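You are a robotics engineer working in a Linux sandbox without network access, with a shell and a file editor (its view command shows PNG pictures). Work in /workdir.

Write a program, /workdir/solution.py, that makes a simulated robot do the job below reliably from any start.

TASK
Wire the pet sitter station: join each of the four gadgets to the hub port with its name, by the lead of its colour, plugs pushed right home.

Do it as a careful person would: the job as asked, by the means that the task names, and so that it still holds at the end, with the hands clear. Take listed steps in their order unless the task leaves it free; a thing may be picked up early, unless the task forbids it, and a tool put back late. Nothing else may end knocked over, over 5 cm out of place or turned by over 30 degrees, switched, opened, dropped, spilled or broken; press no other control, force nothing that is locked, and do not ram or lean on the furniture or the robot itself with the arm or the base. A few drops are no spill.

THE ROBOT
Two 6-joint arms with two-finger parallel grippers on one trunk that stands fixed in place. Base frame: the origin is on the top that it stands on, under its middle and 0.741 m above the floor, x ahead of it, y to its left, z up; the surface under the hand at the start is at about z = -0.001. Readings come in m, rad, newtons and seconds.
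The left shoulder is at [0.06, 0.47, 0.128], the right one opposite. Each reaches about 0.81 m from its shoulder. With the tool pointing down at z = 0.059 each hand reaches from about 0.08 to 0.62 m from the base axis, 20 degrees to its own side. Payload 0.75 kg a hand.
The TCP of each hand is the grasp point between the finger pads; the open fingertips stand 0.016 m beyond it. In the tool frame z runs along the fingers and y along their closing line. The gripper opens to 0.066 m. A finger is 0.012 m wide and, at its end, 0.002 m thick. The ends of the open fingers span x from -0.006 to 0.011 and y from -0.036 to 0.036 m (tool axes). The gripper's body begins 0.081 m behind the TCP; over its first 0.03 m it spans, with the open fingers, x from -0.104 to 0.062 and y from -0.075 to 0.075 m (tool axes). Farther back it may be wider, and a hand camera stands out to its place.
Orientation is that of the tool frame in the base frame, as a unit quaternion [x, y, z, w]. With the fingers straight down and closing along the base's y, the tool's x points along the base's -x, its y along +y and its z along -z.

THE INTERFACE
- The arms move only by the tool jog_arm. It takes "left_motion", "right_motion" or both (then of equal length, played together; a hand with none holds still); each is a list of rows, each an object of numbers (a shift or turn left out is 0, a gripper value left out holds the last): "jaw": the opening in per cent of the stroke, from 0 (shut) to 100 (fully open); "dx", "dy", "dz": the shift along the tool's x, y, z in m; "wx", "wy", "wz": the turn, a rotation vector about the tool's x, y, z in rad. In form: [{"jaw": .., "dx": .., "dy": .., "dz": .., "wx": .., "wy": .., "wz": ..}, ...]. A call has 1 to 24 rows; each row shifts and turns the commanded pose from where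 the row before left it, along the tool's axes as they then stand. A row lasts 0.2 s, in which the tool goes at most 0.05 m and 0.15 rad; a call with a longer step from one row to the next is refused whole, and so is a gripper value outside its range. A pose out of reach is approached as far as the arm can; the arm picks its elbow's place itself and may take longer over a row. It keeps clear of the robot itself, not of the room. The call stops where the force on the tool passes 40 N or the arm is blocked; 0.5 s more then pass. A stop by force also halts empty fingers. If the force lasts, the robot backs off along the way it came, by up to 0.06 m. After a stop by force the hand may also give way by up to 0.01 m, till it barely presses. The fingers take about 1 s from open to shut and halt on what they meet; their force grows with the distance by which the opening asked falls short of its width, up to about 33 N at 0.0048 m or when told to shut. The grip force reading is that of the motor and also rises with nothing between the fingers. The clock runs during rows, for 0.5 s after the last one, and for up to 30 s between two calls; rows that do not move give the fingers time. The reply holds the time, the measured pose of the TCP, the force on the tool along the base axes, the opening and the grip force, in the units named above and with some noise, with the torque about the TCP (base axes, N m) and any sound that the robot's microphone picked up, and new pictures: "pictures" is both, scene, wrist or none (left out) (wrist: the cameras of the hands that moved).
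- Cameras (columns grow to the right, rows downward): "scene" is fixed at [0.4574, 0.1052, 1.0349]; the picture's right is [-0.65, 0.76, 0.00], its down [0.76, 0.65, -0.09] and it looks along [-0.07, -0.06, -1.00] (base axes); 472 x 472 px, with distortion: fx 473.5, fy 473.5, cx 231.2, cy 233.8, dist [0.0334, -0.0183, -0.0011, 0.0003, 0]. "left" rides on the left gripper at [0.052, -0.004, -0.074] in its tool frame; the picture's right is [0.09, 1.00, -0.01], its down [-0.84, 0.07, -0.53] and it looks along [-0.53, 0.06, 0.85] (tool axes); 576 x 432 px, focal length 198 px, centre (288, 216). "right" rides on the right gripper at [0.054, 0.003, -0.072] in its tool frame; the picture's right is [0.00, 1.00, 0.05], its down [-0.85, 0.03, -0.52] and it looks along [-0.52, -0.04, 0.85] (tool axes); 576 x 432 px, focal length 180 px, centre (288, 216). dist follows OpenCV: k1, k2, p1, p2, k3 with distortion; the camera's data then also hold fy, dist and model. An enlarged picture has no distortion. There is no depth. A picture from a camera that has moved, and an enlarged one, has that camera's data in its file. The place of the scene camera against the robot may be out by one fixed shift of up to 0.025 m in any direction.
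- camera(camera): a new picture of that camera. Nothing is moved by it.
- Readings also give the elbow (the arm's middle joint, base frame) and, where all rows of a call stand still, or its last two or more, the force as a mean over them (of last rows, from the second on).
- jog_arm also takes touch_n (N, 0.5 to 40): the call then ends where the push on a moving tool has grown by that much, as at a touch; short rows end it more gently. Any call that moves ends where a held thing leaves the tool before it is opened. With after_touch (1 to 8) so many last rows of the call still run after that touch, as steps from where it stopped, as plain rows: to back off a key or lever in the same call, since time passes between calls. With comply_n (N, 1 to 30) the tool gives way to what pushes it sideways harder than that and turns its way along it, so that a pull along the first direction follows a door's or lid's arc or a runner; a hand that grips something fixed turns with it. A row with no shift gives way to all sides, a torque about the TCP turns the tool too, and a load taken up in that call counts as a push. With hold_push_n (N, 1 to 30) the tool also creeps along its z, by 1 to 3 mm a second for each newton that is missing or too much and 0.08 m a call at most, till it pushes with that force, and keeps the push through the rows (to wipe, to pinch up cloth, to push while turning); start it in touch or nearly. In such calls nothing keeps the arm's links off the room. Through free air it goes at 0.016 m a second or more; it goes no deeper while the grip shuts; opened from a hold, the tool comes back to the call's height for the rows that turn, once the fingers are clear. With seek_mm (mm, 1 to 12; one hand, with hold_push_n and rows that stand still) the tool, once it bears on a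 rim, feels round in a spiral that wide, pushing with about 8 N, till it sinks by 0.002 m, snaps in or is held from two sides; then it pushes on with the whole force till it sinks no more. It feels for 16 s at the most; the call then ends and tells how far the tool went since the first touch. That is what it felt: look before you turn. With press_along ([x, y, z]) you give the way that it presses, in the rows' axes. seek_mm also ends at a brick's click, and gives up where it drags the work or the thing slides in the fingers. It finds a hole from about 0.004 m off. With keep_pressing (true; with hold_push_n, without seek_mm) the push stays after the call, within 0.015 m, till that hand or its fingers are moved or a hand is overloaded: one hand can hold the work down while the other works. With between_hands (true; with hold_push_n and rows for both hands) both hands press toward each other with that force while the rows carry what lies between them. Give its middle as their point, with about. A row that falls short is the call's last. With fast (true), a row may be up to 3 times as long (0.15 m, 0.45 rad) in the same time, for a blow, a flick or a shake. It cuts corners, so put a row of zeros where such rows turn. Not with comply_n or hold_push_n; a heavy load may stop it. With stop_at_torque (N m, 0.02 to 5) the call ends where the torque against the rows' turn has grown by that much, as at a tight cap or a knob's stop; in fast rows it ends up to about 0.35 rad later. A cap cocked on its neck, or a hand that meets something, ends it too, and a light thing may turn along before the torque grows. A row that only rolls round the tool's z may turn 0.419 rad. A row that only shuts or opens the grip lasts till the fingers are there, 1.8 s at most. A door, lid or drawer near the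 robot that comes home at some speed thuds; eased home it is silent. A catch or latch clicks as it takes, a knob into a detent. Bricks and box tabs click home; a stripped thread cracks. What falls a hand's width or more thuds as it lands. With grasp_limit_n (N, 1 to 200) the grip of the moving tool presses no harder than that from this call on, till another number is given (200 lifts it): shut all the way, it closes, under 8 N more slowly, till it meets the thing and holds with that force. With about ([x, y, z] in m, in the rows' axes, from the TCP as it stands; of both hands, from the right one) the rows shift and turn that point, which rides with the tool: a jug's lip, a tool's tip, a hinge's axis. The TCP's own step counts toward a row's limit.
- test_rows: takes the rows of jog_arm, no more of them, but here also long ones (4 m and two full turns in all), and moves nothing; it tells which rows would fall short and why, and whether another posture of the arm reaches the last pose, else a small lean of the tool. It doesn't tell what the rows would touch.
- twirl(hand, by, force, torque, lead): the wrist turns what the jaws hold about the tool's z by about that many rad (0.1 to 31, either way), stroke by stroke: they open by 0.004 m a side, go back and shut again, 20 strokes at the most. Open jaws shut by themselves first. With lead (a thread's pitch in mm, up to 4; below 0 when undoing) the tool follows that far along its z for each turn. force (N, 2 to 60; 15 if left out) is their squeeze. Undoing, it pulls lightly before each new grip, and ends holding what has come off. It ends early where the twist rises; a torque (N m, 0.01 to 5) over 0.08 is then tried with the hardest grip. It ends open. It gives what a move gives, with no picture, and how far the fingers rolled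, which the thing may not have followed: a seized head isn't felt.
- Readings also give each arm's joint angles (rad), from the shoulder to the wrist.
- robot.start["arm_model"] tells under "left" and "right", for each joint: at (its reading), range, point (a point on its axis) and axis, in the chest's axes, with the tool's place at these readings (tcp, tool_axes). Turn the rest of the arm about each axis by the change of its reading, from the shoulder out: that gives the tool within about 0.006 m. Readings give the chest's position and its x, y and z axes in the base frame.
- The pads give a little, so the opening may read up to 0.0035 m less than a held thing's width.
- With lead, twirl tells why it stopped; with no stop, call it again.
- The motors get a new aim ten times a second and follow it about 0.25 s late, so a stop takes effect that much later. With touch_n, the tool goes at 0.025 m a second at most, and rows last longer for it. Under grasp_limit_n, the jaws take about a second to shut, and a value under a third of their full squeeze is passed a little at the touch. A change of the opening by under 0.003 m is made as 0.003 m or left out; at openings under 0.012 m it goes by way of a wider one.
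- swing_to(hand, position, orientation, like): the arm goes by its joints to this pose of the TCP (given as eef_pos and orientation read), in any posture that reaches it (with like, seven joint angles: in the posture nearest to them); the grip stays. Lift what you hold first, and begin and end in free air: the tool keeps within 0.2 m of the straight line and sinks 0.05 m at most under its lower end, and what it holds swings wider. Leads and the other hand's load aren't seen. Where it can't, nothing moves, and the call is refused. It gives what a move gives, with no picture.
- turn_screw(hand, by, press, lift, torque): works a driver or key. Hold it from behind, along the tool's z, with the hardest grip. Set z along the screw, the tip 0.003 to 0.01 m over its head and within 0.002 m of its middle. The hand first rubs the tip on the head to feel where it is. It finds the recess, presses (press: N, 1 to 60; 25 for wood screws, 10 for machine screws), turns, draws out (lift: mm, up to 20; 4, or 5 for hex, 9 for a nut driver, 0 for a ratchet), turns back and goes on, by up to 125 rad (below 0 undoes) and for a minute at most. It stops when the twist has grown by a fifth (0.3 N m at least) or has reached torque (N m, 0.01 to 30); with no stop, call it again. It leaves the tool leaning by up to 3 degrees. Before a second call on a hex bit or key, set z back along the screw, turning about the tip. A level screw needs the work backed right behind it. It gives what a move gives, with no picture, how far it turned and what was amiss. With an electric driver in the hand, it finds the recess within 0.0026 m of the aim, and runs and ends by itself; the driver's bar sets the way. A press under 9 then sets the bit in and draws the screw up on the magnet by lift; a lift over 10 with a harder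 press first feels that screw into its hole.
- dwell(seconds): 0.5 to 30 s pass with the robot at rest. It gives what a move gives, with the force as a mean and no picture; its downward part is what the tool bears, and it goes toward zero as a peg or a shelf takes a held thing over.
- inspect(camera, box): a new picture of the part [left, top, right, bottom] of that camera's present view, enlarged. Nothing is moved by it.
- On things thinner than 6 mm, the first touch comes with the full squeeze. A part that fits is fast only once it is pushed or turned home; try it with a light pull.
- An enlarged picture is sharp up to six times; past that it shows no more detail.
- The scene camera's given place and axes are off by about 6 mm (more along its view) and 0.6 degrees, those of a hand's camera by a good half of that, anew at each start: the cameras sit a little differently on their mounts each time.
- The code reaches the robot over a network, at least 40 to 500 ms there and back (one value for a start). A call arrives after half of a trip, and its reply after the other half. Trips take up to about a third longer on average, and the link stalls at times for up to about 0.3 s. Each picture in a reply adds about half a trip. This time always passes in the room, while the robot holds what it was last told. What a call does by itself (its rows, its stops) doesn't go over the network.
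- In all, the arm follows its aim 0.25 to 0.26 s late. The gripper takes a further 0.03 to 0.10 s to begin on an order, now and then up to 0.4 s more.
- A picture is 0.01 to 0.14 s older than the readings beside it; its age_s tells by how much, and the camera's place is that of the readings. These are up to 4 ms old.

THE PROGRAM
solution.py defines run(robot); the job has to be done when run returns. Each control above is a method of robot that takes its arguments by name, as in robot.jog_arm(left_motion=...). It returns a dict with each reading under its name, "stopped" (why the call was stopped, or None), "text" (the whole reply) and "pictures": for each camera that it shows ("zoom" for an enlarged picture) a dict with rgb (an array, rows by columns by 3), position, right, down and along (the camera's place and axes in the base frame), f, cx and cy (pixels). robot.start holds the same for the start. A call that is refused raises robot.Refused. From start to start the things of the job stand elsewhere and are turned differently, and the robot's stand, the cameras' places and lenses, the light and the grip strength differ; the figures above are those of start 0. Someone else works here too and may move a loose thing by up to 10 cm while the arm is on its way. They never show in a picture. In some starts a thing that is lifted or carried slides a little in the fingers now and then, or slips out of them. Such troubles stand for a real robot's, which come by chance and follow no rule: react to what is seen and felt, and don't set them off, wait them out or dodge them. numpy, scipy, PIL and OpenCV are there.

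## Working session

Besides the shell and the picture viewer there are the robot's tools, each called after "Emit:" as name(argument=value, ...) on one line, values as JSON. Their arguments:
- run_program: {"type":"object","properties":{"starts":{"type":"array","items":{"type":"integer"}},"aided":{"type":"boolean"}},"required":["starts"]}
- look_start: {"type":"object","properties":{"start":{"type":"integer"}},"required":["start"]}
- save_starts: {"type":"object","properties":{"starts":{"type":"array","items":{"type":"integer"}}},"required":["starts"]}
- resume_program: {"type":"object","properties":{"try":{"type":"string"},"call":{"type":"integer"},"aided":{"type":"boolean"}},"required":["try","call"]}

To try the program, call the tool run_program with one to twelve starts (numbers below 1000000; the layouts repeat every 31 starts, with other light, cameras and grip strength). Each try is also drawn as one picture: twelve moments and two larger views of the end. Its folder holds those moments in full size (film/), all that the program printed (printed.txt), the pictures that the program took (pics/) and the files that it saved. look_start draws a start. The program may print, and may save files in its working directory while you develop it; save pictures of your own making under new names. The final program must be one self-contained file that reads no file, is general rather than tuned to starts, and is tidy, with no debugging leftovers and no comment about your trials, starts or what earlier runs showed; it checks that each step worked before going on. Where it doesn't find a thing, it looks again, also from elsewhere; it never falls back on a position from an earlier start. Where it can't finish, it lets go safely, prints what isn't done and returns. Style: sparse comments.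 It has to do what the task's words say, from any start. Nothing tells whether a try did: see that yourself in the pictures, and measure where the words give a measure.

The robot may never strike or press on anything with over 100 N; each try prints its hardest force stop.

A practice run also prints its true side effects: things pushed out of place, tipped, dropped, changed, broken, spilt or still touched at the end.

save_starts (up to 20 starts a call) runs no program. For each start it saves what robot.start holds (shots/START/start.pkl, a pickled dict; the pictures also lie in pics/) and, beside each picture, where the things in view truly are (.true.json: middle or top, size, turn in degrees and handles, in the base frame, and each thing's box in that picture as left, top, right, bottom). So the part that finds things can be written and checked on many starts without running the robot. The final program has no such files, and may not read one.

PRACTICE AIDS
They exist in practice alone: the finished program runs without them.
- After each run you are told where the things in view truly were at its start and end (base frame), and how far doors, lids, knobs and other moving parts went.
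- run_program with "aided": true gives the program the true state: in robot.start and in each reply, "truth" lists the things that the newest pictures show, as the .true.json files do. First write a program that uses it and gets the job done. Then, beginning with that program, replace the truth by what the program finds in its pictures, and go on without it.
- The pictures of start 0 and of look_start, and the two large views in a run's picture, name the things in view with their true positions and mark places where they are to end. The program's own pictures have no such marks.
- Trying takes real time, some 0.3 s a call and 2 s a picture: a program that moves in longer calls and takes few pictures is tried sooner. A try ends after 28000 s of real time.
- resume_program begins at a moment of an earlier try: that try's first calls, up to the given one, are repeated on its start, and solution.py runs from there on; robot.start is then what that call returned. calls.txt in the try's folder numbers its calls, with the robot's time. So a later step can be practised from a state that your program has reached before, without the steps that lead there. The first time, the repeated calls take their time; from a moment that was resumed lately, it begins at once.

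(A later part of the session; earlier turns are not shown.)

```bash
cd /workdir && python3 -c "
import pickle,cv2,numpy as np
P=[pickle.load(open(f'shots/{i}/start.pkl','rb')) for i in range(31)]
for i,p in enumerate(P):
    s=p['pictures']['scene']; print(i,s['position'],s['along'],s['f'],s.get('model'),s.get('dist'),[ (p['pictures'][h].get('model'),p['pictures'][h]['rgb'].shape) for h in ('left','right')], p['left_eef_pos'],p['right_eef_pos'],p['arm_model']['left']['point'][0])
ims=[p['pictures']['scene']['rgb'] for p in P[12:]]+[P[10]['pictures']['scene']['rgb']]
m=np.vstack([np.hstack([cv2.resize(im,(400,400),interpolation=cv2.INTER_AREA) for im in ims[5*r:5*r+5]]) for r in range(4)])
cv2.imwrite('v/rest.png',m[...,::-1])
"
```

```text
0 [0.4574 0.1052 1.0349] [-0.0663 -0.0564 -0.9962] 473.5 radial [ 0.0334 -0.0183 -0.0011  0.0003  0.    ] [(None, (432, 576, 3)), (None, (432, 576, 3))] [0.2924, 0.2015, 0.3114] [0.282, -0.0568, 0.2882] [0.06, 0.47, -0.048]
1 [0.3586 0.137  1.0705] [-0.0617 -0.1374 -0.9886] 383.7 radial [ 0.0487 -0.0364  0.0013  0.0005  0.    ] [(None, (432, 576, 3)), (None, (432, 576, 3))] [0.3152, 0.1605, 0.2444] [0.3411, -0.0839, 0.2427] [0.06, 0.47, -0.048]
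2 [0.6517 0.0105 1.0737] [-0.3181 -0.0012 -0.9481] 472.4 radial [-0.0048 -0.0051 -0.      0.0003  0.    ] [(None, (432, 576, 3)), (None, (432, 576, 3))] [0.323, 0.1434, 0.2456] [0.3145, -0.1603, 0.2443] [0.06, 0.47, -0.048]
3 [0.5477 0.2821 0.9966] [-0.1111 -0.2462 -0.9628] 446.9 radial [ 0.023  -0.0082  0.0011 -0.0001  0.    ] [(None, (432, 576, 3)), (None, (432, 576, 3))] [0.3019, 0.1842, 0.2443] [0.3308, -0.1194, 0.2432] [0.06, 0.47, -0.048]
4 [ 0.5724 -0.0441  1.0007] [-0.2887  0.1377 -0.9475] 425.5 radial [ 0.0248 -0.0023 -0.001   0.0014  0.    ] [(None, (432, 576, 3)), (None, (432, 576, 3))] [0.3517, 0.2254, 0.2442] [0.2818, -0.0571, 0.278] [0.06, 0.47, -0.048]
5 [0.5564 0.0342 1.065 ] [-0.2184  0.0589 -0.9741] 454.7 radial [ 0.0587 -0.0163  0.0012  0.0003  0.    ] [(None, (432, 576, 3)), (None, (432, 576, 3))] [0.3032, 0.1828, 0.2732] [0.3406, -0.0878, 0.2483] [0.06, 0.47, -0.048]
6 [0.5443 0.2843 1.0318] [-0.1542 -0.2003 -0.9675] 496.8 radial [ 0.029  -0.0076  0.0016 -0.0005  0.    ] [(None, (432, 576, 3)), (None, (432, 576, 3))] [0.3326, 0.2533, 0.2436] [0.3433, -0.075, 0.2415] [0.06, 0.47, -0.048]
7 [0.5369 0.1448 1.0186] [-0.1898 -0.1329 -0.9728] 477.5 radial [ 0.0261 -0.0102 -0.0004  0.0009  0.    ] [(None, (432, 576, 3)), (None, (432, 576, 3))] [0.3146, 0.1611, 0.2448] [0.2779, -0.0734, 0.2814] [0.06, 0.47, -0.048]
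8 [0.6055 0.2481 1.0535] [-0.0809 -0.1715 -0.9819] 469.7 radial [0.0667 0.0002 0.0022 0.0005 0.    ] [(None, (432, 576, 3)), (None, (432, 576, 3))] [0.3485, 0.231, 0.2478] [0.3375, -0.0974, 0.246] [0.06, 0.47, -0.048]
9 [0.6405 0.1    1.0367] [-0.2568  0.0417 -0.9656] 451.4 radial [ 0.0333 -0.0173 -0.0002  0.0003  0.    ] [(None, (432, 576, 3)), (None, (432, 576, 3))] [0.3525, 0.2256, 0.2449] [0.286, -0.0284, 0.2428] [0.06, 0.47, -0.048]
10 [0.9345 0.4022 0.7262] [-0.6313 -0.3834 -0.6742] 480.5 radial [ 0.0497 -0.0264 -0.0008  0.0005  0.    ] [(None, (432, 576, 3)), (None, (432, 576, 3))] [0.3069, 0.1763, 0.2521] [0.3431, -0.0774, 0.2504] [0.06, 0.47, -0.048]
11 [0.5123 0.092  1.0642] [-0.1231 -0.0585 -0.9907] 486.4 radial [ 0.0624 -0.0084  0.0002  0.0017  0.    ] [(None, (432, 576, 3)), (None, (432, 576, 3))] [0.3505, 0.228, 0.2495] [0.2841, -0.0358, 0.2475] [0.06, 0.47, -0.048]
12 [0.4033 0.086  1.0869] [-0.0284  0.0281 -0.9992] 454.6 radial [ 0.0048  0.0028  0.0004 -0.0014  0.    ] [(None, (432, 576, 3)), (None, (432, 576, 3))] [0.2808, 0.2169, 0.3155] [0.3447, -0.0684, 0.2497] [0.06, 0.47, -0.048]
13 [ 0.5816 -0.0599  0.9931] [-0.3216  0.1523 -0.9346] 480.5 radial [-0.0025  0.001   0.0003 -0.0012  0.    ] [(None, (432, 576, 3)), (None, (432, 576, 3))] [0.3039, 0.1808, 0.2829] [0.3242, -0.1379, 0.2427] [0.06, 0.47, -0.048]
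14 [ 0.5164 -0.1945  0.9976] [-0.1394  0.2588 -0.9558] 428.9 radial [ 0.0716 -0.0113  0.0004  0.0001  0.    ] [(None, (432, 576, 3)), (None, (432, 576, 3))] [0.3043, 0.1795, 0.2413] [0.3303, -0.1194, 0.2412] [0.06, 0.47, -0.048]
15 [0.4912 0.0522 1.0966] [-0.0054 -0.02   -0.9998] 437.4 radial [ 0.0368 -0.0044 -0.001   0.0001  0.    ] [(None, (432, 576, 3)), (None, (432, 576, 3))] [0.3117, 0.1663, 0.252] [0.3349, -0.1072, 0.2505] [0.06, 0.47, -0.048]
16 [0.4744 0.1292 1.0361] [-0.1877 -0.1277 -0.9739] 478.1 radial [ 0.0015 -0.0068  0.0001 -0.0004  0.    ] [(None, (432, 576, 3)), (None, (432, 576, 3))] [0.3087, 0.1717, 0.2464] [0.3357, -0.1036, 0.2448] [0.06, 0.47, -0.048]
17 [0.5499 0.2644 1.0189] [-0.0031 -0.2218 -0.9751] 352.3 radial [ 0.02   -0.011   0.0026 -0.0013  0.    ] [(None, (432, 576, 3)), (None, (432, 576, 3))] [0.3068, 0.1758, 0.246] [0.344, -0.0735, 0.2447] [0.06, 0.47, -0.048]
18 [0.445  0.1039 1.0498] [-0.0024 -0.0593 -0.9982] 425.4 radial [0.0097 0.0094 0.002  0.0002 0.    ] [(None, (432, 576, 3)), (None, (432, 576, 3))] [0.3528, 0.2247, 0.2423] [0.322, -0.1423, 0.242] [0.06, 0.47, -0.048]
19 [0.5087 0.1486 1.0698] [-0.0184 -0.0811 -0.9965] 451.2 radial [ 0.0478 -0.0123  0.     -0.0006  0.    ] [(None, (432, 576, 3)), (None, (432, 576, 3))] [0.3255, 0.1384, 0.2442] [0.3283, -0.126, 0.2435] [0.06, 0.47, -0.048]
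20 [0.415  0.0395 1.0817] [-0.1424  0.0317 -0.9893] 383.7 radial [ 0.0468 -0.0204 -0.0007  0.0003  0.    ] [(None, (432, 576, 3)), (None, (432, 576, 3))] [0.344, 0.2373, 0.2495] [0.3428, -0.0773, 0.2473] [0.06, 0.47, -0.048]
21 [0.5182 0.0715 1.0588] [-0.1467  0.0176 -0.989 ] 461.1 radial [-0.0038  0.0229  0.0003 -0.0001  0.    ] [(None, (432, 576, 3)), (None, (432, 576, 3))] [0.3061, 0.1767, 0.2521] [0.2691, -0.1031, 0.2816] [0.06, 0.47, -0.048]
22 [0.5865 0.1563 1.0165] [-0.2361 -0.1348 -0.9623] 481.0 radial [ 0.0418 -0.007   0.0006 -0.0008  0.    ] [(None, (432, 576, 3)), (None, (432, 576, 3))] [0.2906, 0.2031, 0.2843] [0.2841, -0.0353, 0.2486] [0.06, 0.47, -0.048]
23 [0.557  0.0542 1.0337] [-0.0664 -0.0708 -0.9953] 463.6 radial [ 0.0433 -0.007  -0.0004 -0.0017  0.    ] [(None, (432, 576, 3)), (None, (432, 576, 3))] [0.3342, 0.1137, 0.2429] [0.3301, -0.1209, 0.2428] [0.06, 0.47, -0.048]
24 [ 0.6491 -0.0602  1.0051] [-0.2927  0.1342 -0.9467] 448.4 radial [ 0.0185 -0.0096 -0.0017  0.0011  0.    ] [(None, (432, 576, 3)), (None, (432, 576, 3))] [0.307, 0.1767, 0.2618] [0.331, -0.121, 0.2694] [0.06, 0.47, -0.048]
25 [0.1841 0.0544 1.0742] [ 0.0703 -0.067  -0.9953] 384.6 radial [ 0.0239 -0.0168 -0.0004  0.0008  0.    ] [(None, (432, 576, 3)), (None, (432, 576, 3))] [0.3033, 0.1829, 0.2457] [0.3383, -0.0953, 0.2434] [0.06, 0.47, -0.048]
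26 [0.4988 0.1182 1.0586] [-0.0881 -0.0899 -0.992 ] 497.2 radial [0.0001 0.0202 0.0007 0.001  0.    ] [(None, (432, 576, 3)), (None, (432, 576, 3))] [0.3174, 0.156, 0.2434] [0.3234, -0.1395, 0.2431] [0.06, 0.47, -0.048]
27 [0.5201 0.2242 1.0765] [ 0.0247 -0.1846 -0.9825] 386.5 radial [ 0.0187 -0.0169  0.0012  0.0003  0.    ] [(None, (432, 576, 3)), (None, (432, 576, 3))] [0.3222, 0.1458, 0.2487] [0.3273, -0.13, 0.2482] [0.06, 0.47, -0.048]
28 [0.5799 0.0316 1.0389] [-0.29    0.0772 -0.9539] 465.4 radial [ 0.0374 -0.0196  0.0003 -0.0009  0.    ] [(None, (432, 576, 3)), (None, (432, 576, 3))] [0.3402, 0.2432, 0.2488] [0.3397, -0.0908, 0.2472] [0.06, 0.47, -0.048]
29 [0.5454 0.1554 1.0333] [-0.0021 -0.17   -0.9854] 360.4 radial [ 0.0667 -0.0159  0.0005 -0.0001  0.    ] [(None, (432, 576, 3)), (None, (432, 576, 3))] [0.3334, 0.1168, 0.2485] [0.3176, -0.1522, 0.2493] [0.06, 0.47, -0.048]
30 [ 0.5819 -0.065   0.992 ] [-0.2722  0.1528 -0.95  ] 407.9 radial [ 0.0058  0.0115  0.0002 -0.0008  0.    ] [(None, (432, 576, 3)), (None, (432, 576, 3))] [0.2959, 0.1953, 0.2968] [0.2787, -0.0694, 0.2822] [0.06, 0.47, -0.048]
```

View /workdir/v/rest.png

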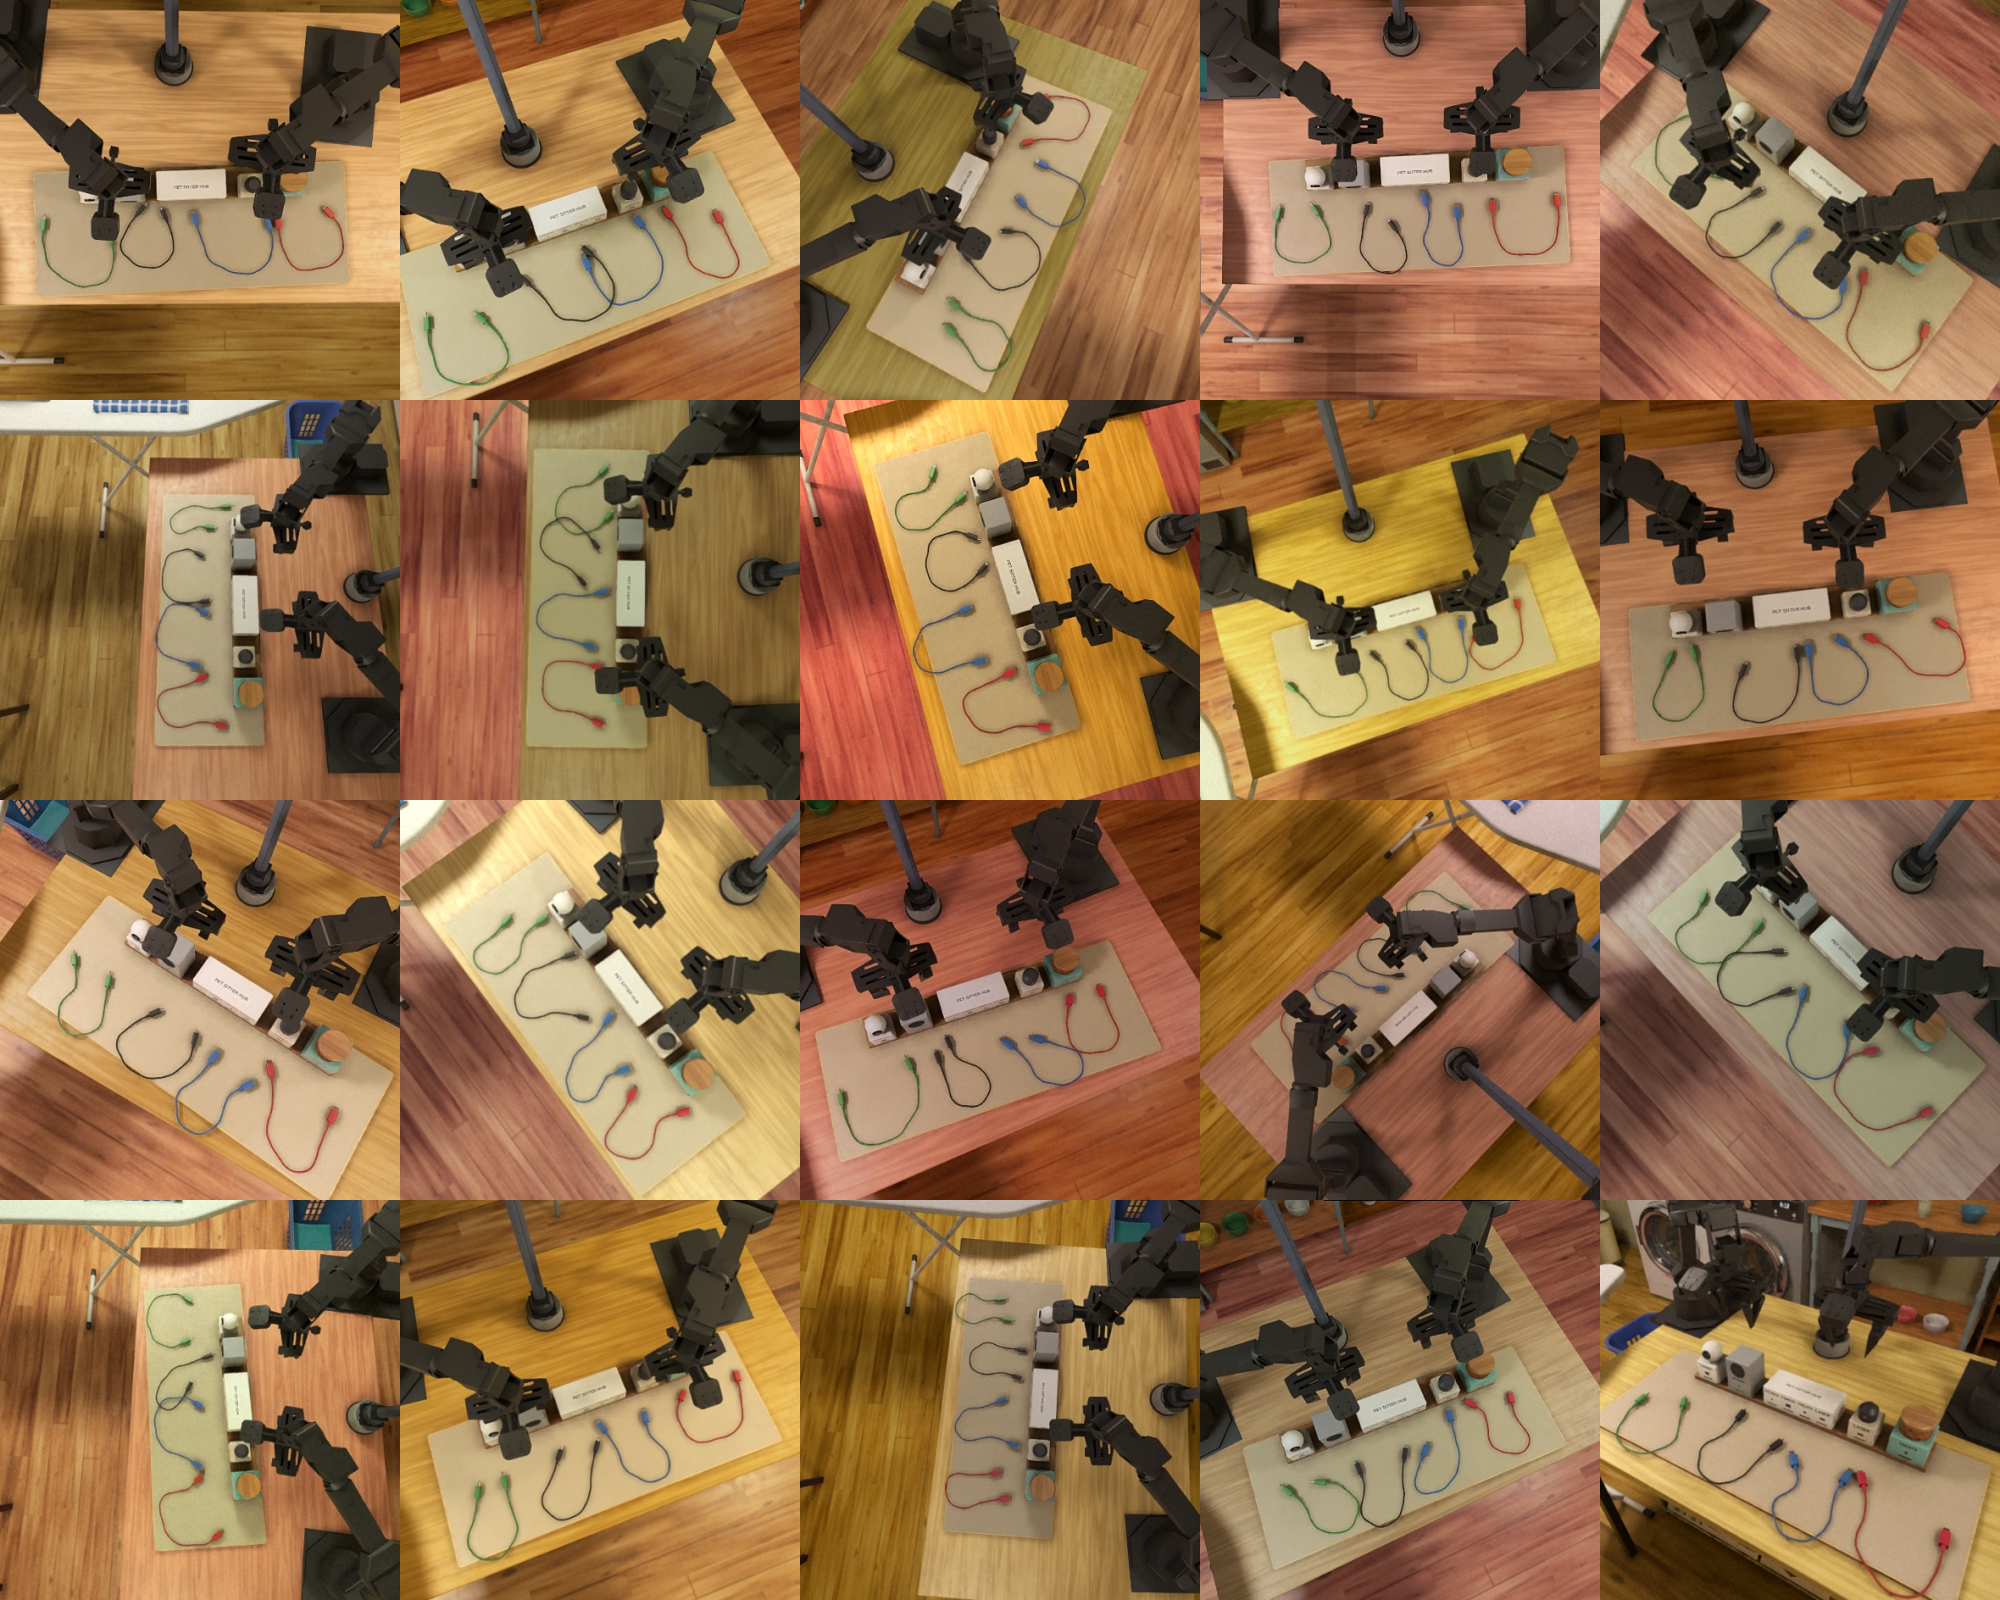

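```bash
cd /workdir && cat > solution.py <<'EOF'
import numpy as np, pickle
def run(robot):
    print(robot.start.get('truth'))
    for box in ([105,155,195,245],[185,190,295,300],[280,230,400,350],[20,200,120,300],[140,230,250,340],[270,290,350,370],[370,360,450,440]):
        r=robot.inspect(camera='scene',box=box)
        p=r['pictures']['zoom']
        print({k:(v if k!='rgb' else v.shape) for k,v in p.items()}, r['text'])
    print(r.keys())
EOF
```

```text
(no output)
```

Emit:
run_program(starts=[10], aided=true)

```text
start 10: the program ran to its end; ended at 1 s after 7 calls; force stops 0; side effects: none; picture: runs/003_start10/film.png
truly, at the start (base frame, m): green lead middle [0.542, -0.204, 0.011]; green plug middle [0.467, -0.296, 0.015], turned 94.0 degrees; green plug middle [0.423, -0.197, 0.015], turned 121.0 degrees; black lead middle [0.508, -0.005, 0.011]; black plug middle [0.386, -0.051, 0.015], turned 95.0 degrees; black plug middle [0.421, 0.072, 0.015], turned 77.0 degrees; blue lead middle [0.532, 0.205, 0.011]; blue plug middle [0.438, 0.129, 0.015], turned 132.0 degrees; blue plug middle [0.421, 0.244, 0.015], turned 87.0 degrees; red lead middle [0.53, 0.378, 0.011]; red plug middle [0.409, 0.276, 0.015], turned 124.0 degrees; red plug middle [0.452, 0.455, 0.015], turned 97.0 degrees; pet sitter station middle [0.281, 0.068, 0.066], turned 91.0 degrees; wiring board middle [0.401, 0.07, 0.004], turned 91.0 degrees
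truly, at the end (base frame, m): green lead middle [0.542, -0.204, 0.011]; green plug middle [0.467, -0.296, 0.015], turned 94.0 degrees; green plug middle [0.423, -0.197, 0.015], turned 121.0 degrees; black lead middle [0.508, -0.005, 0.011]; black plug middle [0.386, -0.051, 0.015], turned 95.0 degrees; black plug middle [0.421, 0.072, 0.015], turned 77.0 degrees; blue lead middle [0.532, 0.205, 0.011]; blue plug middle [0.438, 0.129, 0.015], turned 132.0 degrees; blue plug middle [0.421, 0.244, 0.015], turned 87.0 degrees; red lead middle [0.53, 0.378, 0.011]; red plug middle [0.409, 0.276, 0.015], turned 124.0 degrees; red plug middle [0.452, 0.455, 0.015], turned 97.0 degrees; pet sitter station middle [0.281, 0.068, 0.066], turned 91.0 degrees; wiring board middle [0.401, 0.07, 0.004], turned 91.0 degrees
tter station', 'centre': [0.281, 0.068, 0.066], 'size': [0.623, 0.088, 0.116], 'yaw': 91.0, 'tilt': 0, 'foot_top_z': [0.009, 0.124]}, {'name': 'wiring board', 'centre': [0.401, 0.07, 0.004], 'size': [0.86, 0.34, 0.01], 'yaw': 91.0, 'tilt': 0, 'foot_top_z': [-0.001, 0.009]}]
{'position': array([0.9345, 0.4022, 0.7262]), 'right': array([-0.5191,  0.8547,  0.    ]), 'down': array([ 0.5762,  0.3499, -0.7386]), 'along': array([-0.6313, -0.3834, -0.6742]), 'f': 2518.3, 'cx': 611.3, 'cy': 431.4, 'age_s': 0.036, 'rgb': (472, 472, 3)} 5.24 times; it has an f, cx and cy of its own
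{'position': array([0.9345, 0.4022, 0.7262]), 'right': array([-0.5191,  0.8547,  0.    ]), 'down': array([ 0.5762,  0.3499, -0.7386]), 'along': array([-0.6313, -0.3834, -0.6742]), 'f': 2059.5, 'cx': 158.0, 'cy': 202.8, 'age_s': 0.036, 'rgb': (472, 472, 3)} 4.29 times; it has an f, cx and cy of its own
{'position': array([0.9345, 0.4022, 0.7262]), 'right': array([-0.5191,  0.8547,  0.    ]), 'down': array([ 0.5762,  0.3499, -0.7386]), 'along': array([-0.6313, -0.3834, -0.6742]), 'f': 1890.9, 'cx': -226.5, 'cy': 28.6, 'age_s': 0.047, 'rgb': (472, 472, 3)} 3.94 times; it has an f, cx and cy of its own
{'position': array([0.9345, 0.4022, 0.7262]), 'right': array([-0.5191,  0.8547,  0.    ]), 'down': array([ 0.5762,  0.3499, -0.7386]), 'along': array([-0.6313, -0.3834, -0.6742]), 'f': 2268.7, 'cx': 948.7, 'cy': 175.9, 'age_s': 0.034, 'rgb': (472, 472, 3)} 4.72 times; it has an f, cx and cy of its own
{'position': array([0.9345, 0.4022, 0.7262]), 'right': array([-0.5191,  0.8547,  0.    ]), 'down': array([ 0.5762,  0.3499, -0.7386]), 'along': array([-0.6313, -0.3834, -0.6742]), 'f': 2061.1, 'cx': 350.6, 'cy': 31.2, 'age_s': 0.034, 'rgb': (472, 472, 3)} 4.29 times; it has an f, cx and cy of its own
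{'position': array([0.9345, 0.4022, 0.7262]), 'right': array([-0.5191,  0.8547,  0.    ]), 'down': array([ 0.5762,  0.3499, -0.7386]), 'along': array([-0.6313, -0.3834, -0.6742]), 'f': 2838.3, 'cx': -283.0, 'cy': -311.0, 'age_s': 0.045, 'rgb': (472, 472, 3)} 5.91 times; it has an f, cx and cy of its own
{'position': array([0.9345, 0.4022, 0.7262]), 'right': array([-0.5191,  0.8547,  0.    ]), 'down': array([ 0.5762,  0.3499, -0.7386]), 'along': array([-0.6313, -0.3834, -0.6742]), 'f': 2859.3, 'cx': -870.9, 'cy': -723.8, 'age_s': 0.022, 'rgb': (472, 472, 3)} 5.95 times; it has an f, cx and cy of its own
dict_keys(['stopped', 'text', '5.95 times; it has an f, cx and cy of its own', 'truth', 'pictures'])
```

```bash
cd /workdir && ls -R runs/003_start10 | head -40; cat runs/003_start10/calls.txt; cat > mont.py <<'EOF'
import sys,cv2,numpy as np
def mont(ims,cols,out,w=None):
    ims=[cv2.imread(i) if isinstance(i,str) else i for i in ims]
    h0,w0=ims[0].shape[:2]
    if w is None: w=w0
    h=int(h0*w/w0)
    ims=[cv2.resize(i,(w,h),interpolation=cv2.INTER_AREA if w<i.shape[1] else cv2.INTER_CUBIC) for i in ims]
    while len(ims)%cols: ims.append(np.zeros_like(ims[0]))
    cv2.imwrite(out,np.vstack([np.hstack(ims[k:k+cols]) for k in range(0,len(ims),cols)]))
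if __name__=='__main__':
    mont(sys.argv[4:],int(sys.argv[2]),sys.argv[1],int(sys.argv[3]) or None)
EOF
python3 mont.py v/m.png 4 0 runs/003_start10/pics/*zoom*.png
```

```text
runs/003_start10:
calls.txt
film
film.png
pics
printed.txt
solution.py

runs/003_start10/film:
00_0s.png
01_0s.png
02_0s.png
03_0s.png
04_0s.png
05_0s.png
06_1s.png
07_1s.png
08_1s.png
09_1s.png
10_1s.png
11_1s.png

runs/003_start10/pics:
000_left.json
000_left.png
000_right.json
000_right.png
000_scene.json
000_scene.png
001_zoom.json
001_zoom.png
002_zoom.json
002_zoom.png
003_zoom.json
003_zoom.png
004_zoom.json
004_zoom.png
005_zoom.json
005_zoom.png
006_zoom.json
1 0.1 s inspect
2 0.1 s inspect
3 0.3 s inspect
4 0.4 s inspect
5 0.5 s inspect
6 0.6 s inspect
7 0.7 s inspect
```

View /workdir/v/m.png

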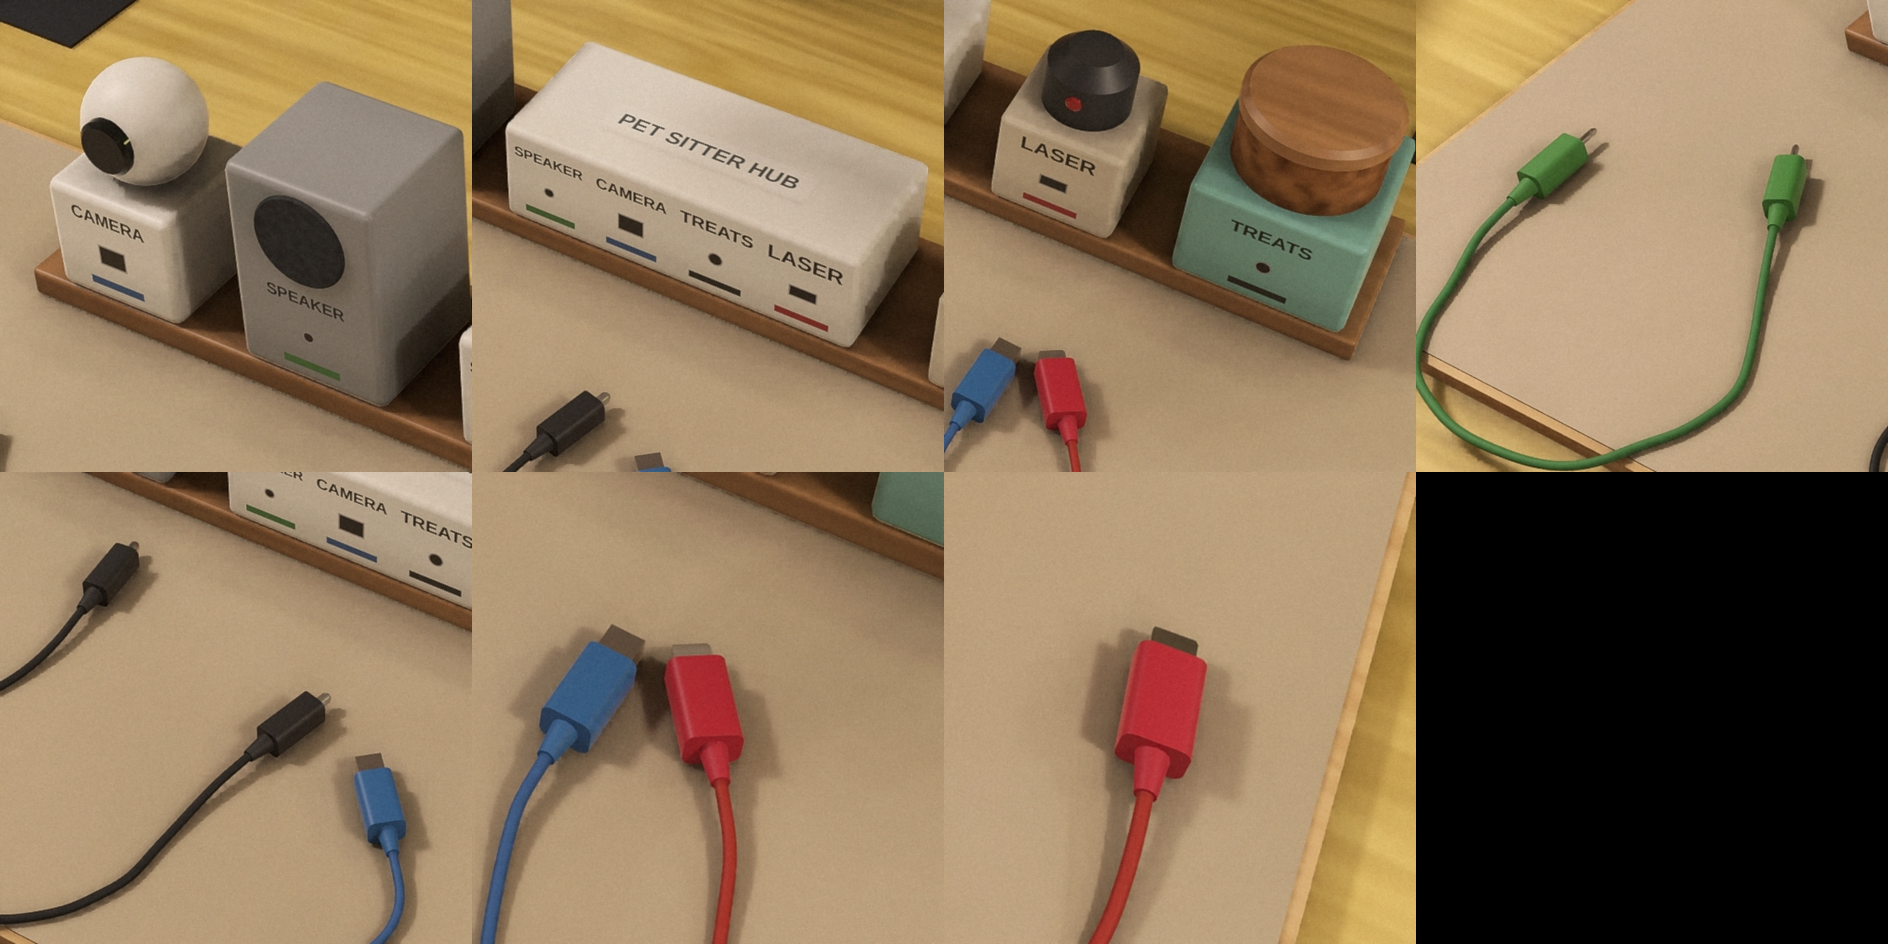

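```bash
cd /workdir && cat > solution.py <<'EOF'
import numpy as np, pickle, cv2
from scipy.spatial.transform import Rotation as Ro
def show(r,h,tag):
    print(tag, r.get('time'), r[h+'_eef_pos'], np.round(np.degrees((Ro.from_quat(r[h+'_orientation'])*Ro.from_quat([0,1,0,0]).inv()).as_rotvec()),1), r[h+'_wrist_force'], r[h+'_joint angles'], r['stopped'])
def proj(c,p):
    d=np.array(p)-c['position']; z=d@c['along']
    return np.array([c['cx']+c['f']*(d@c['right'])/z, c['cy']+c['f']*(d@c['down'])/z])
def run(robot):
    sc=robot.start['pictures']['scene']
    r=robot.jog_arm(left_motion=[{'dx':0}]*2); print(r['text']); show(r,'left','still')
    r=robot.jog_arm(left_motion=[{'dx':0}]*2); show(r,'left','still')
    for i in range(6):
        r=robot.jog_arm(left_motion=[{'dx':-0.001}]); show(r,'left','dx1')
    for i in range(6):
        r=robot.jog_arm(left_motion=[{'dz':-0.002}]); show(r,'left','dz-2')
    p=np.array([0.42,0.2,0.25])
    v=p+[0,0,.07]-sc['position']; v/=np.linalg.norm(v)
    z=np.array([0,0,-1.]); z-=v*(z@v); z/=np.linalg.norm(z)
    for y in (v, np.cross(v,z)):
        R=np.column_stack([np.cross(y,z),y,z])
        for RR in (R,R@np.diag([-1,-1,1])):
            try:
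                r=robot.swing_to(hand='left',position=list(p),orientation=list(Ro.from_matrix(RR).as_quat())); print(r['text'])
                show(r,'left','swing')
                c=proj(sc,p-0.08*z)
                robot.inspect(camera='scene',box=[int(c[0]-90),int(c[1]-90),int(c[0]+90),int(c[1]+90)])
                break
            except robot.Refused as e: print('refused',e)
    r=robot.jog_arm(left_motion=[{'jaw':20}]); show(r,'left','jaw')
    robot.inspect(camera='scene',box=[int(c[0]-90),int(c[1]-90),int(c[0]+90),int(c[1]+90)])
    r=robot.swing_to(hand='left',position=[0.40,0.07,0.17],orientation=[1,0,0,0]); show(r,'left','swing')
    robot.camera(camera='left')
    r=robot.jog_arm(left_motion=[{'dz':0.02,'jaw':100}]*5,pictures='both'); show(r,'left','down')
    r=robot.jog_arm(left_motion=[{'dx':-0.02,'dz':0.01,'jaw':22}]*2,pictures='both'); show(r,'left','fwd')
    r=robot.inspect(camera='left',box=[192,150,384,294])
    print(robot.test_rows(left_motion=[{'dx':0.3}]))
EOF
```

```text
(no output)
```

Emit:
run_program(starts=[10])

```text
start 10: the program ran to its end; ended at 24 s after 26 calls; force stops 0; side effects: none; picture: runs/004_start10/film.png
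truly, at the start (base frame, m): green lead middle [0.542, -0.204, 0.011]; green plug middle [0.467, -0.296, 0.015], turned 94.0 degrees; green plug middle [0.423, -0.197, 0.015], turned 121.0 degrees; black lead middle [0.508, -0.005, 0.011]; black plug middle [0.386, -0.051, 0.015], turned 95.0 degrees; black plug middle [0.421, 0.072, 0.015], turned 77.0 degrees; blue lead middle [0.532, 0.205, 0.011]; blue plug middle [0.438, 0.129, 0.015], turned 132.0 degrees; blue plug middle [0.421, 0.244, 0.015], turned 87.0 degrees; red lead middle [0.53, 0.378, 0.011]; red plug middle [0.409, 0.276, 0.015], turned 124.0 degrees; red plug middle [0.452, 0.455, 0.015], turned 97.0 degrees; pet sitter station middle [0.281, 0.068, 0.066], turned 91.0 degrees; wiring board middle [0.401, 0.07, 0.004], turned 91.0 degrees
truly, at the end (base frame, m): green lead middle [0.542, -0.204, 0.011]; green plug middle [0.467, -0.296, 0.015], turned 94.0 degrees; green plug middle [0.423, -0.197, 0.015], turned 121.0 degrees; black lead middle [0.508, -0.005, 0.011]; black plug middle [0.386, -0.051, 0.015], turned 95.0 degrees; black plug middle [0.421, 0.072, 0.015], turned 77.0 degrees; blue lead middle [0.532, 0.205, 0.011]; blue plug middle [0.438, 0.129, 0.015], turned 132.0 degrees; blue plug middle [0.421, 0.244, 0.015], turned 87.0 degrees; red lead middle [0.53, 0.378, 0.011]; red plug middle [0.409, 0.276, 0.015], turned 124.0 degrees; red plug middle [0.452, 0.455, 0.015], turned 97.0 degrees; wiring board middle [0.401, 0.07, 0.004], turned 91.0 degrees; pet sitter station middle [0.281, 0.068, 0.066], turned 91.0 degrees
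0.2016, 0.2455]
left_orientation: [0.786, -0.537, 0.167, -0.255]
left_wrist_force: [1.1, -0.2, 2.3]
left_torque: [-0.03, 0.05, -0.01]
left_width: 0.0659
left_finger_force: 0.1
left_joint angles: [0.89, 0.145, 0.0, 1.454, -0.602, 1.381, 2.899]
left_elbow: [0.1239, 0.3908, 0.4159]
right_eef_pos: [0.3436, -0.077, 0.2499]
right_orientation: [-0.003, 1.0, -0.009, -0.006]
right_wrist_force: [2.1, 3.3, 2.1]
right_torque: [-0.04, 0.0, 0.03]
right_width: 0.0659
right_finger_force: 0.1
right_joint angles: [0.946, 0.534, 0.0, 0.717, 0.0, 1.911, 0.937]
right_elbow: [0.1789, -0.304, 0.3562]
chest position: [-0.0, 0.0, 0.128]
chest axes: [[1.0, 0.0, 0.0], [0.0, 1.0, 0.0], [0.0, 0.0, 1.0]]
swing 13.6 [0.4207, 0.2016, 0.2455] [-22.8 -34.8 107.2] [1.1, -0.2, 2.3] [0.89, 0.145, 0.0, 1.454, -0.602, 1.381, 2.899] None
time: 17.9
left_eef_pos: [0.4211, 0.2015, 0.2441]
left_orientation: [0.934, 0.18, 0.302, -0.063]
left_wrist_force: [0.3, 1.1, 0.1]
left_torque: [-0.03, -0.02, 0.02]
left_width: 0.0659
left_finger_force: 0.0
left_joint angles: [0.892, 0.148, 0.0, 1.456, -0.611, 1.379, -1.799]
left_elbow: [0.1251, 0.39, 0.4161]
right_eef_pos: [0.3436, -0.077, 0.2499]
right_orientation: [-0.004, 1.0, -0.01, -0.006]
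right_wrist_force: [2.8, 3.2, 1.7]
right_torque: [0.0, 0.04, 0.03]
right_width: 0.0659
right_finger_force: 0.0
right_joint angles: [0.946, 0.534, 0.0, 0.717, 0.0, 1.911, 0.937]
right_elbow: [0.1789, -0.304, 0.3562]
chest position: [-0.0, 0.0, 0.128]
chest axes: [[1.0, 0.0, 0.0], [0.0, 1.0, 0.0], [0.0, 0.0, 1.0]]
swing 17.9 [0.4211, 0.2015, 0.2441] [  48.9   10.2 -151.2] [0.3, 1.1, 0.1] [0.892, 0.148, 0.0, 1.456, -0.611, 1.379, -1.799] None
jaw 19.4 [0.4209, 0.2018, 0.244] [  48.7   10.4 -151.3] [0.0, 0.2, 1.1] [0.892, 0.148, 0.0, 1.456, -0.611, 1.381, -1.799] None
swing 21.0 [0.3958, 0.0707, 0.1604] [  -1.1    2.  -179.9] [-3.3, 4.4, -2.4] [0.874, 0.646, 0.0, 0.831, -0.005, 1.691, -2.269] None
down 22.7 [0.3965, 0.0702, 0.0661] [  0.5  -0.7 180. ] [0.1, -0.5, 1.0] [0.871, 0.66, 0.0, 1.121, -0.002, 1.37, -2.271] None
fwd 23.8 [0.3592, 0.073, 0.0317] [  2.   -2.5 179.7] [3.3, -3.8, -1.0] [0.925, 0.621, 0.0, 1.309, -0.002, 1.244, -2.22] None
{'stopped': None, 'text': 'left hand would fall short: row 1 (row 1: the arm is stretched; short by 0.159 m and 0.0 rad; no clear posture reaches the last pose from here)', 'left hand would fall short': 'row 1 (row 1: the arm is stretched; short by 0.159 m and 0.0 rad; no clear posture reaches the last pose from here)', 'pictures': {}}
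```

```bash
cd /workdir && grep -E "^(still|dx1|dz-2)" runs/004_start10/printed.txt; ls runs/004_start10/pics/*.png; P=runs/004_start10/pics; python3 mont.py v/m.png 3 640 $(ls $P/*zoom*.png | head -3); python3 mont.py v/m2.png 2 800 $P/022_left.png $P/023_left.png $P/024_left.png $P/025_zoom.png
```

```text
still 1.0 [0.3064, 0.1766, 0.2522] [ 1.   1.  -0.2] [-0.2, 0.2, -1.2] [0.871, 0.103, 0.0, 1.363, 0.002, 1.702, 0.867] None
still 2.0 [0.3064, 0.1766, 0.2522] [ 1.   1.  -0.2] [-0.6, 0.5, -0.7] [0.871, 0.103, 0.0, 1.363, 0.002, 1.702, 0.867] None
dx1 2.7 [0.3064, 0.1765, 0.252] [ 1.1  1.  -0.2] [-1.2, 0.9, -1.4] [0.871, 0.103, 0.0, 1.363, 0.002, 1.702, 0.867] None
dx1 3.5 [0.3063, 0.1766, 0.2519] [ 1.1  1.1 -0.2] [-2.9, 1.8, -2.1] [0.871, 0.103, 0.0, 1.363, 0.002, 1.703, 0.867] None
dx1 4.3 [0.3066, 0.1769, 0.2519] [ 1.1  1.1 -0.2] [-2.7, 3.1, -1.6] [0.871, 0.103, 0.0, 1.363, 0.002, 1.703, 0.866] None
dx1 5.1 [0.3074, 0.1765, 0.2517] [ 1.1  1.1 -0.2] [-2.5, 3.4, -2.1] [0.869, 0.106, 0.0, 1.36, 0.002, 1.703, 0.864] None
dx1 5.9 [0.3091, 0.1765, 0.2523] [ 1.1  1.1 -0.2] [-2.6, 3.0, -2.2] [0.866, 0.11, 0.0, 1.353, 0.002, 1.707, 0.862] None
dx1 6.6 [0.3099, 0.1762, 0.2526] [ 1.1  1.1 -0.2] [-2.5, 3.0, -2.3] [0.866, 0.113, 0.0, 1.347, 0.002, 1.709, 0.86] None
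dz-2 7.4 [0.3102, 0.1769, 0.2529] [ 1.3  1.3 -0.2] [-1.7, 1.3, -2.2] [0.864, 0.113, 0.0, 1.346, 0.002, 1.714, 0.859] None
dz-2 8.2 [0.3104, 0.1769, 0.2561] [ 1.1  1.1 -0.2] [-2.8, 2.2, -2.2] [0.862, 0.113, 0.0, 1.335, 0.002, 1.721, 0.859] None
dz-2 9.0 [0.3106, 0.1771, 0.2578] [ 1.3  1.1 -0.2] [-2.6, 2.9, -2.1] [0.862, 0.115, 0.0, 1.326, 0.002, 1.728, 0.859] None
dz-2 9.7 [0.3109, 0.1767, 0.2592] [ 1.3  1.3 -0.2] [-2.1, 2.4, -1.3] [0.862, 0.119, 0.0, 1.318, 0.002, 1.735, 0.857] None
dz-2 10.5 [0.3107, 0.1768, 0.2612] [ 1.3  1.3 -0.2] [-2.2, 3.2, -2.2] [0.862, 0.119, 0.0, 1.311, 0.002, 1.742, 0.857] None
dz-2 11.3 [0.3107, 0.1765, 0.2637] [ 1.1  1.1 -0.2] [-2.3, 3.3, -1.8] [0.862, 0.119, 0.0, 1.302, 0.002, 1.749, 0.857] None
runs/004_start10/pics/000_left.png
runs/004_start10/pics/000_right.png
runs/004_start10/pics/000_scene.png
runs/004_start10/pics/018_zoom.png
runs/004_start10/pics/021_zoom.png
runs/004_start10/pics/023_zoom.png
runs/004_start10/pics/025_left.png
runs/004_start10/pics/026_left.png
runs/004_start10/pics/026_scene.png
runs/004_start10/pics/027_left.png
runs/004_start10/pics/027_scene.png
runs/004_start10/pics/028_zoom.png[ WARN:0@0.006] global loadsave.cpp:275 findDecoder imread_('runs/004_start10/pics/022_left.png'): can't open/read file: check file path/integrity
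[ WARN:0@0.006] global loadsave.cpp:275 findDecoder imread_('runs/004_start10/pics/023_left.png'): can't open/read file: check file path/integrity
[ WARN:0@0.006] global loadsave.cpp:275 findDecoder imread_('runs/004_start10/pics/024_left.png'): can't open/read file: check file path/integrity
[ WARN:0@0.006] global loadsave.cpp:275 findDecoder imread_('runs/004_start10/pics/025_zoom.png'): can't open/read file: check file path/integrity
Traceback (most recent call last):
  File "/workdir/mont.py", line 11, in <module>
    mont(sys.argv[4:],int(sys.argv[2]),sys.argv[1],int(sys.argv[3]) or None)
    ~~~~^^^^^^^^^^^^^^^^^^^^^^^^^^^^^^^^^^^^^^^^^^^^^^^^^^^^^^^^^^^^^^^^^^^^
  File "/workdir/mont.py", line 4, in mont
    h0,w0=ims[0].shape[:2]
          ^^^^^^^^^^^^
AttributeError: 'NoneType' object has no attribute 'shape'
```

View /workdir/v/m.png

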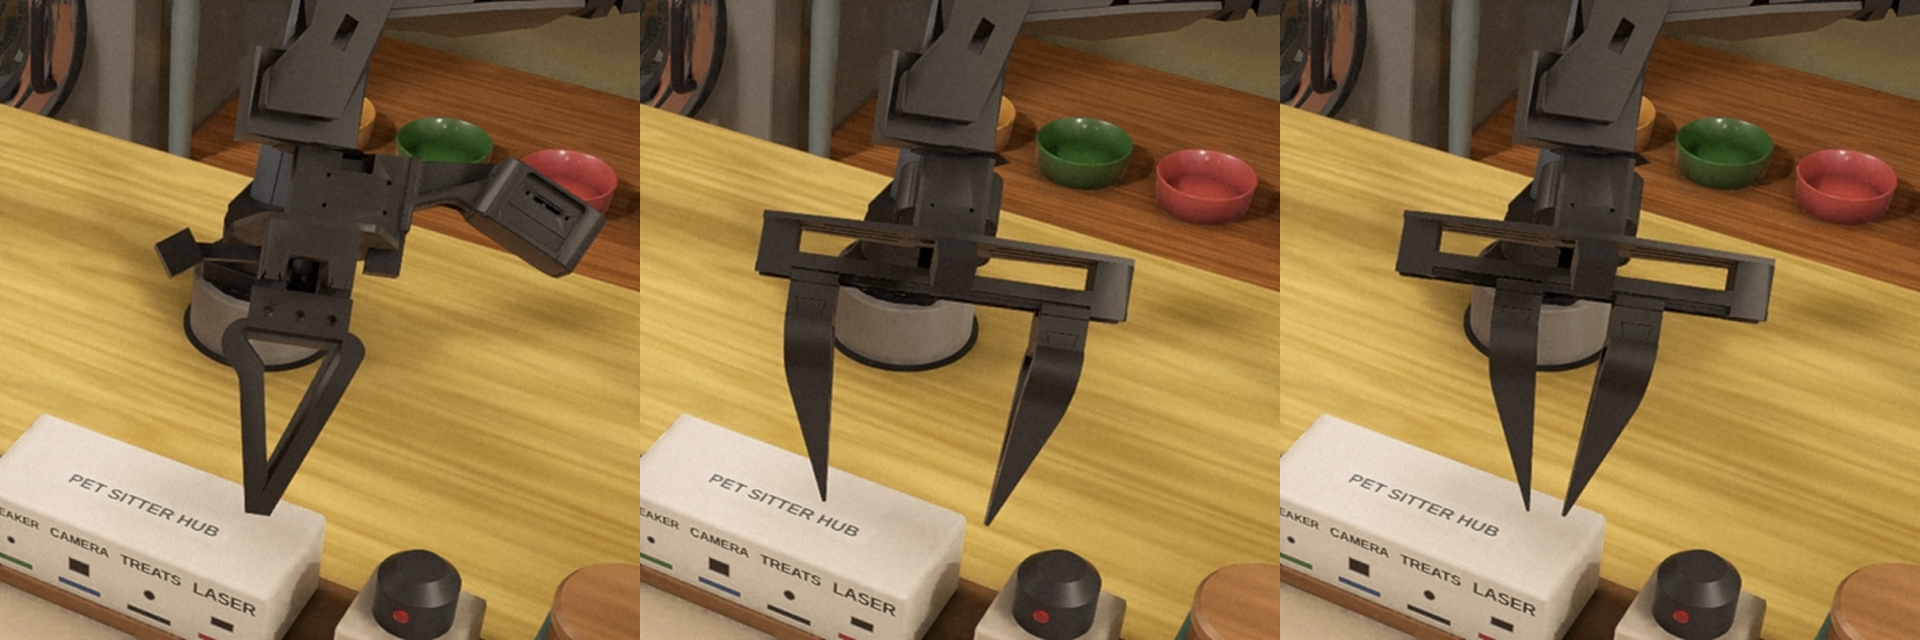

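View /workdir/v/m2.png

```text
The path /workdir/v/m2.png does not exist. Please provide a valid path.
```

```bash
cd /workdir && P=runs/004_start10/pics; python3 mont.py v/m2.png 2 800 $P/025_left.png $P/026_left.png $P/027_left.png $P/028_zoom.png; python3 -c "
import json,cv2,numpy as np
from scipy.spatial.transform import Rotation as Ro
c={k:np.array(v) for k,v in json.load(open('$P/018_zoom.json')).items()}
im=cv2.imread('$P/018_zoom.png')
R=Ro.from_quat([0.786, -0.537, 0.167, -0.255]).as_matrix(); p=np.array([0.4207, 0.2016, 0.2455])
s=4
xs,zs=np.meshgrid(np.arange(-160*s,90*s)/s/1000,np.arange(-200*s,40*s)/s/1000)
d=p+xs[...,None]*R[:,0]+zs[...,None]*R[:,2]-c['position']
z=d@c['along']
o=cv2.remap(im,(c['cx']+c['f']*(d@c['right'])/z).astype('f4'),(c['cy']+c['f']*(d@c['down'])/z).astype('f4'),cv2.INTER_CUBIC)
o=(255*(o/255.)**0.7).astype('u1')
for x in range(-160,90,20): cv2.line(o,((x+160)*s,0),((x+160)*s,2000),(255,255,0),1); cv2.putText(o,str(x),((x+160)*s,12),0,0.45,(255,255,255))
for x in range(-200,40,20): cv2.line(o,(0,(x+200)*s),(2000,(x+200)*s),(255,255,0),1); cv2.putText(o,str(x),(0,(x+200)*s),0,0.45,(255,255,255))
cv2.imwrite('v/m.png',o)
"
```

```text
(no output)
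```

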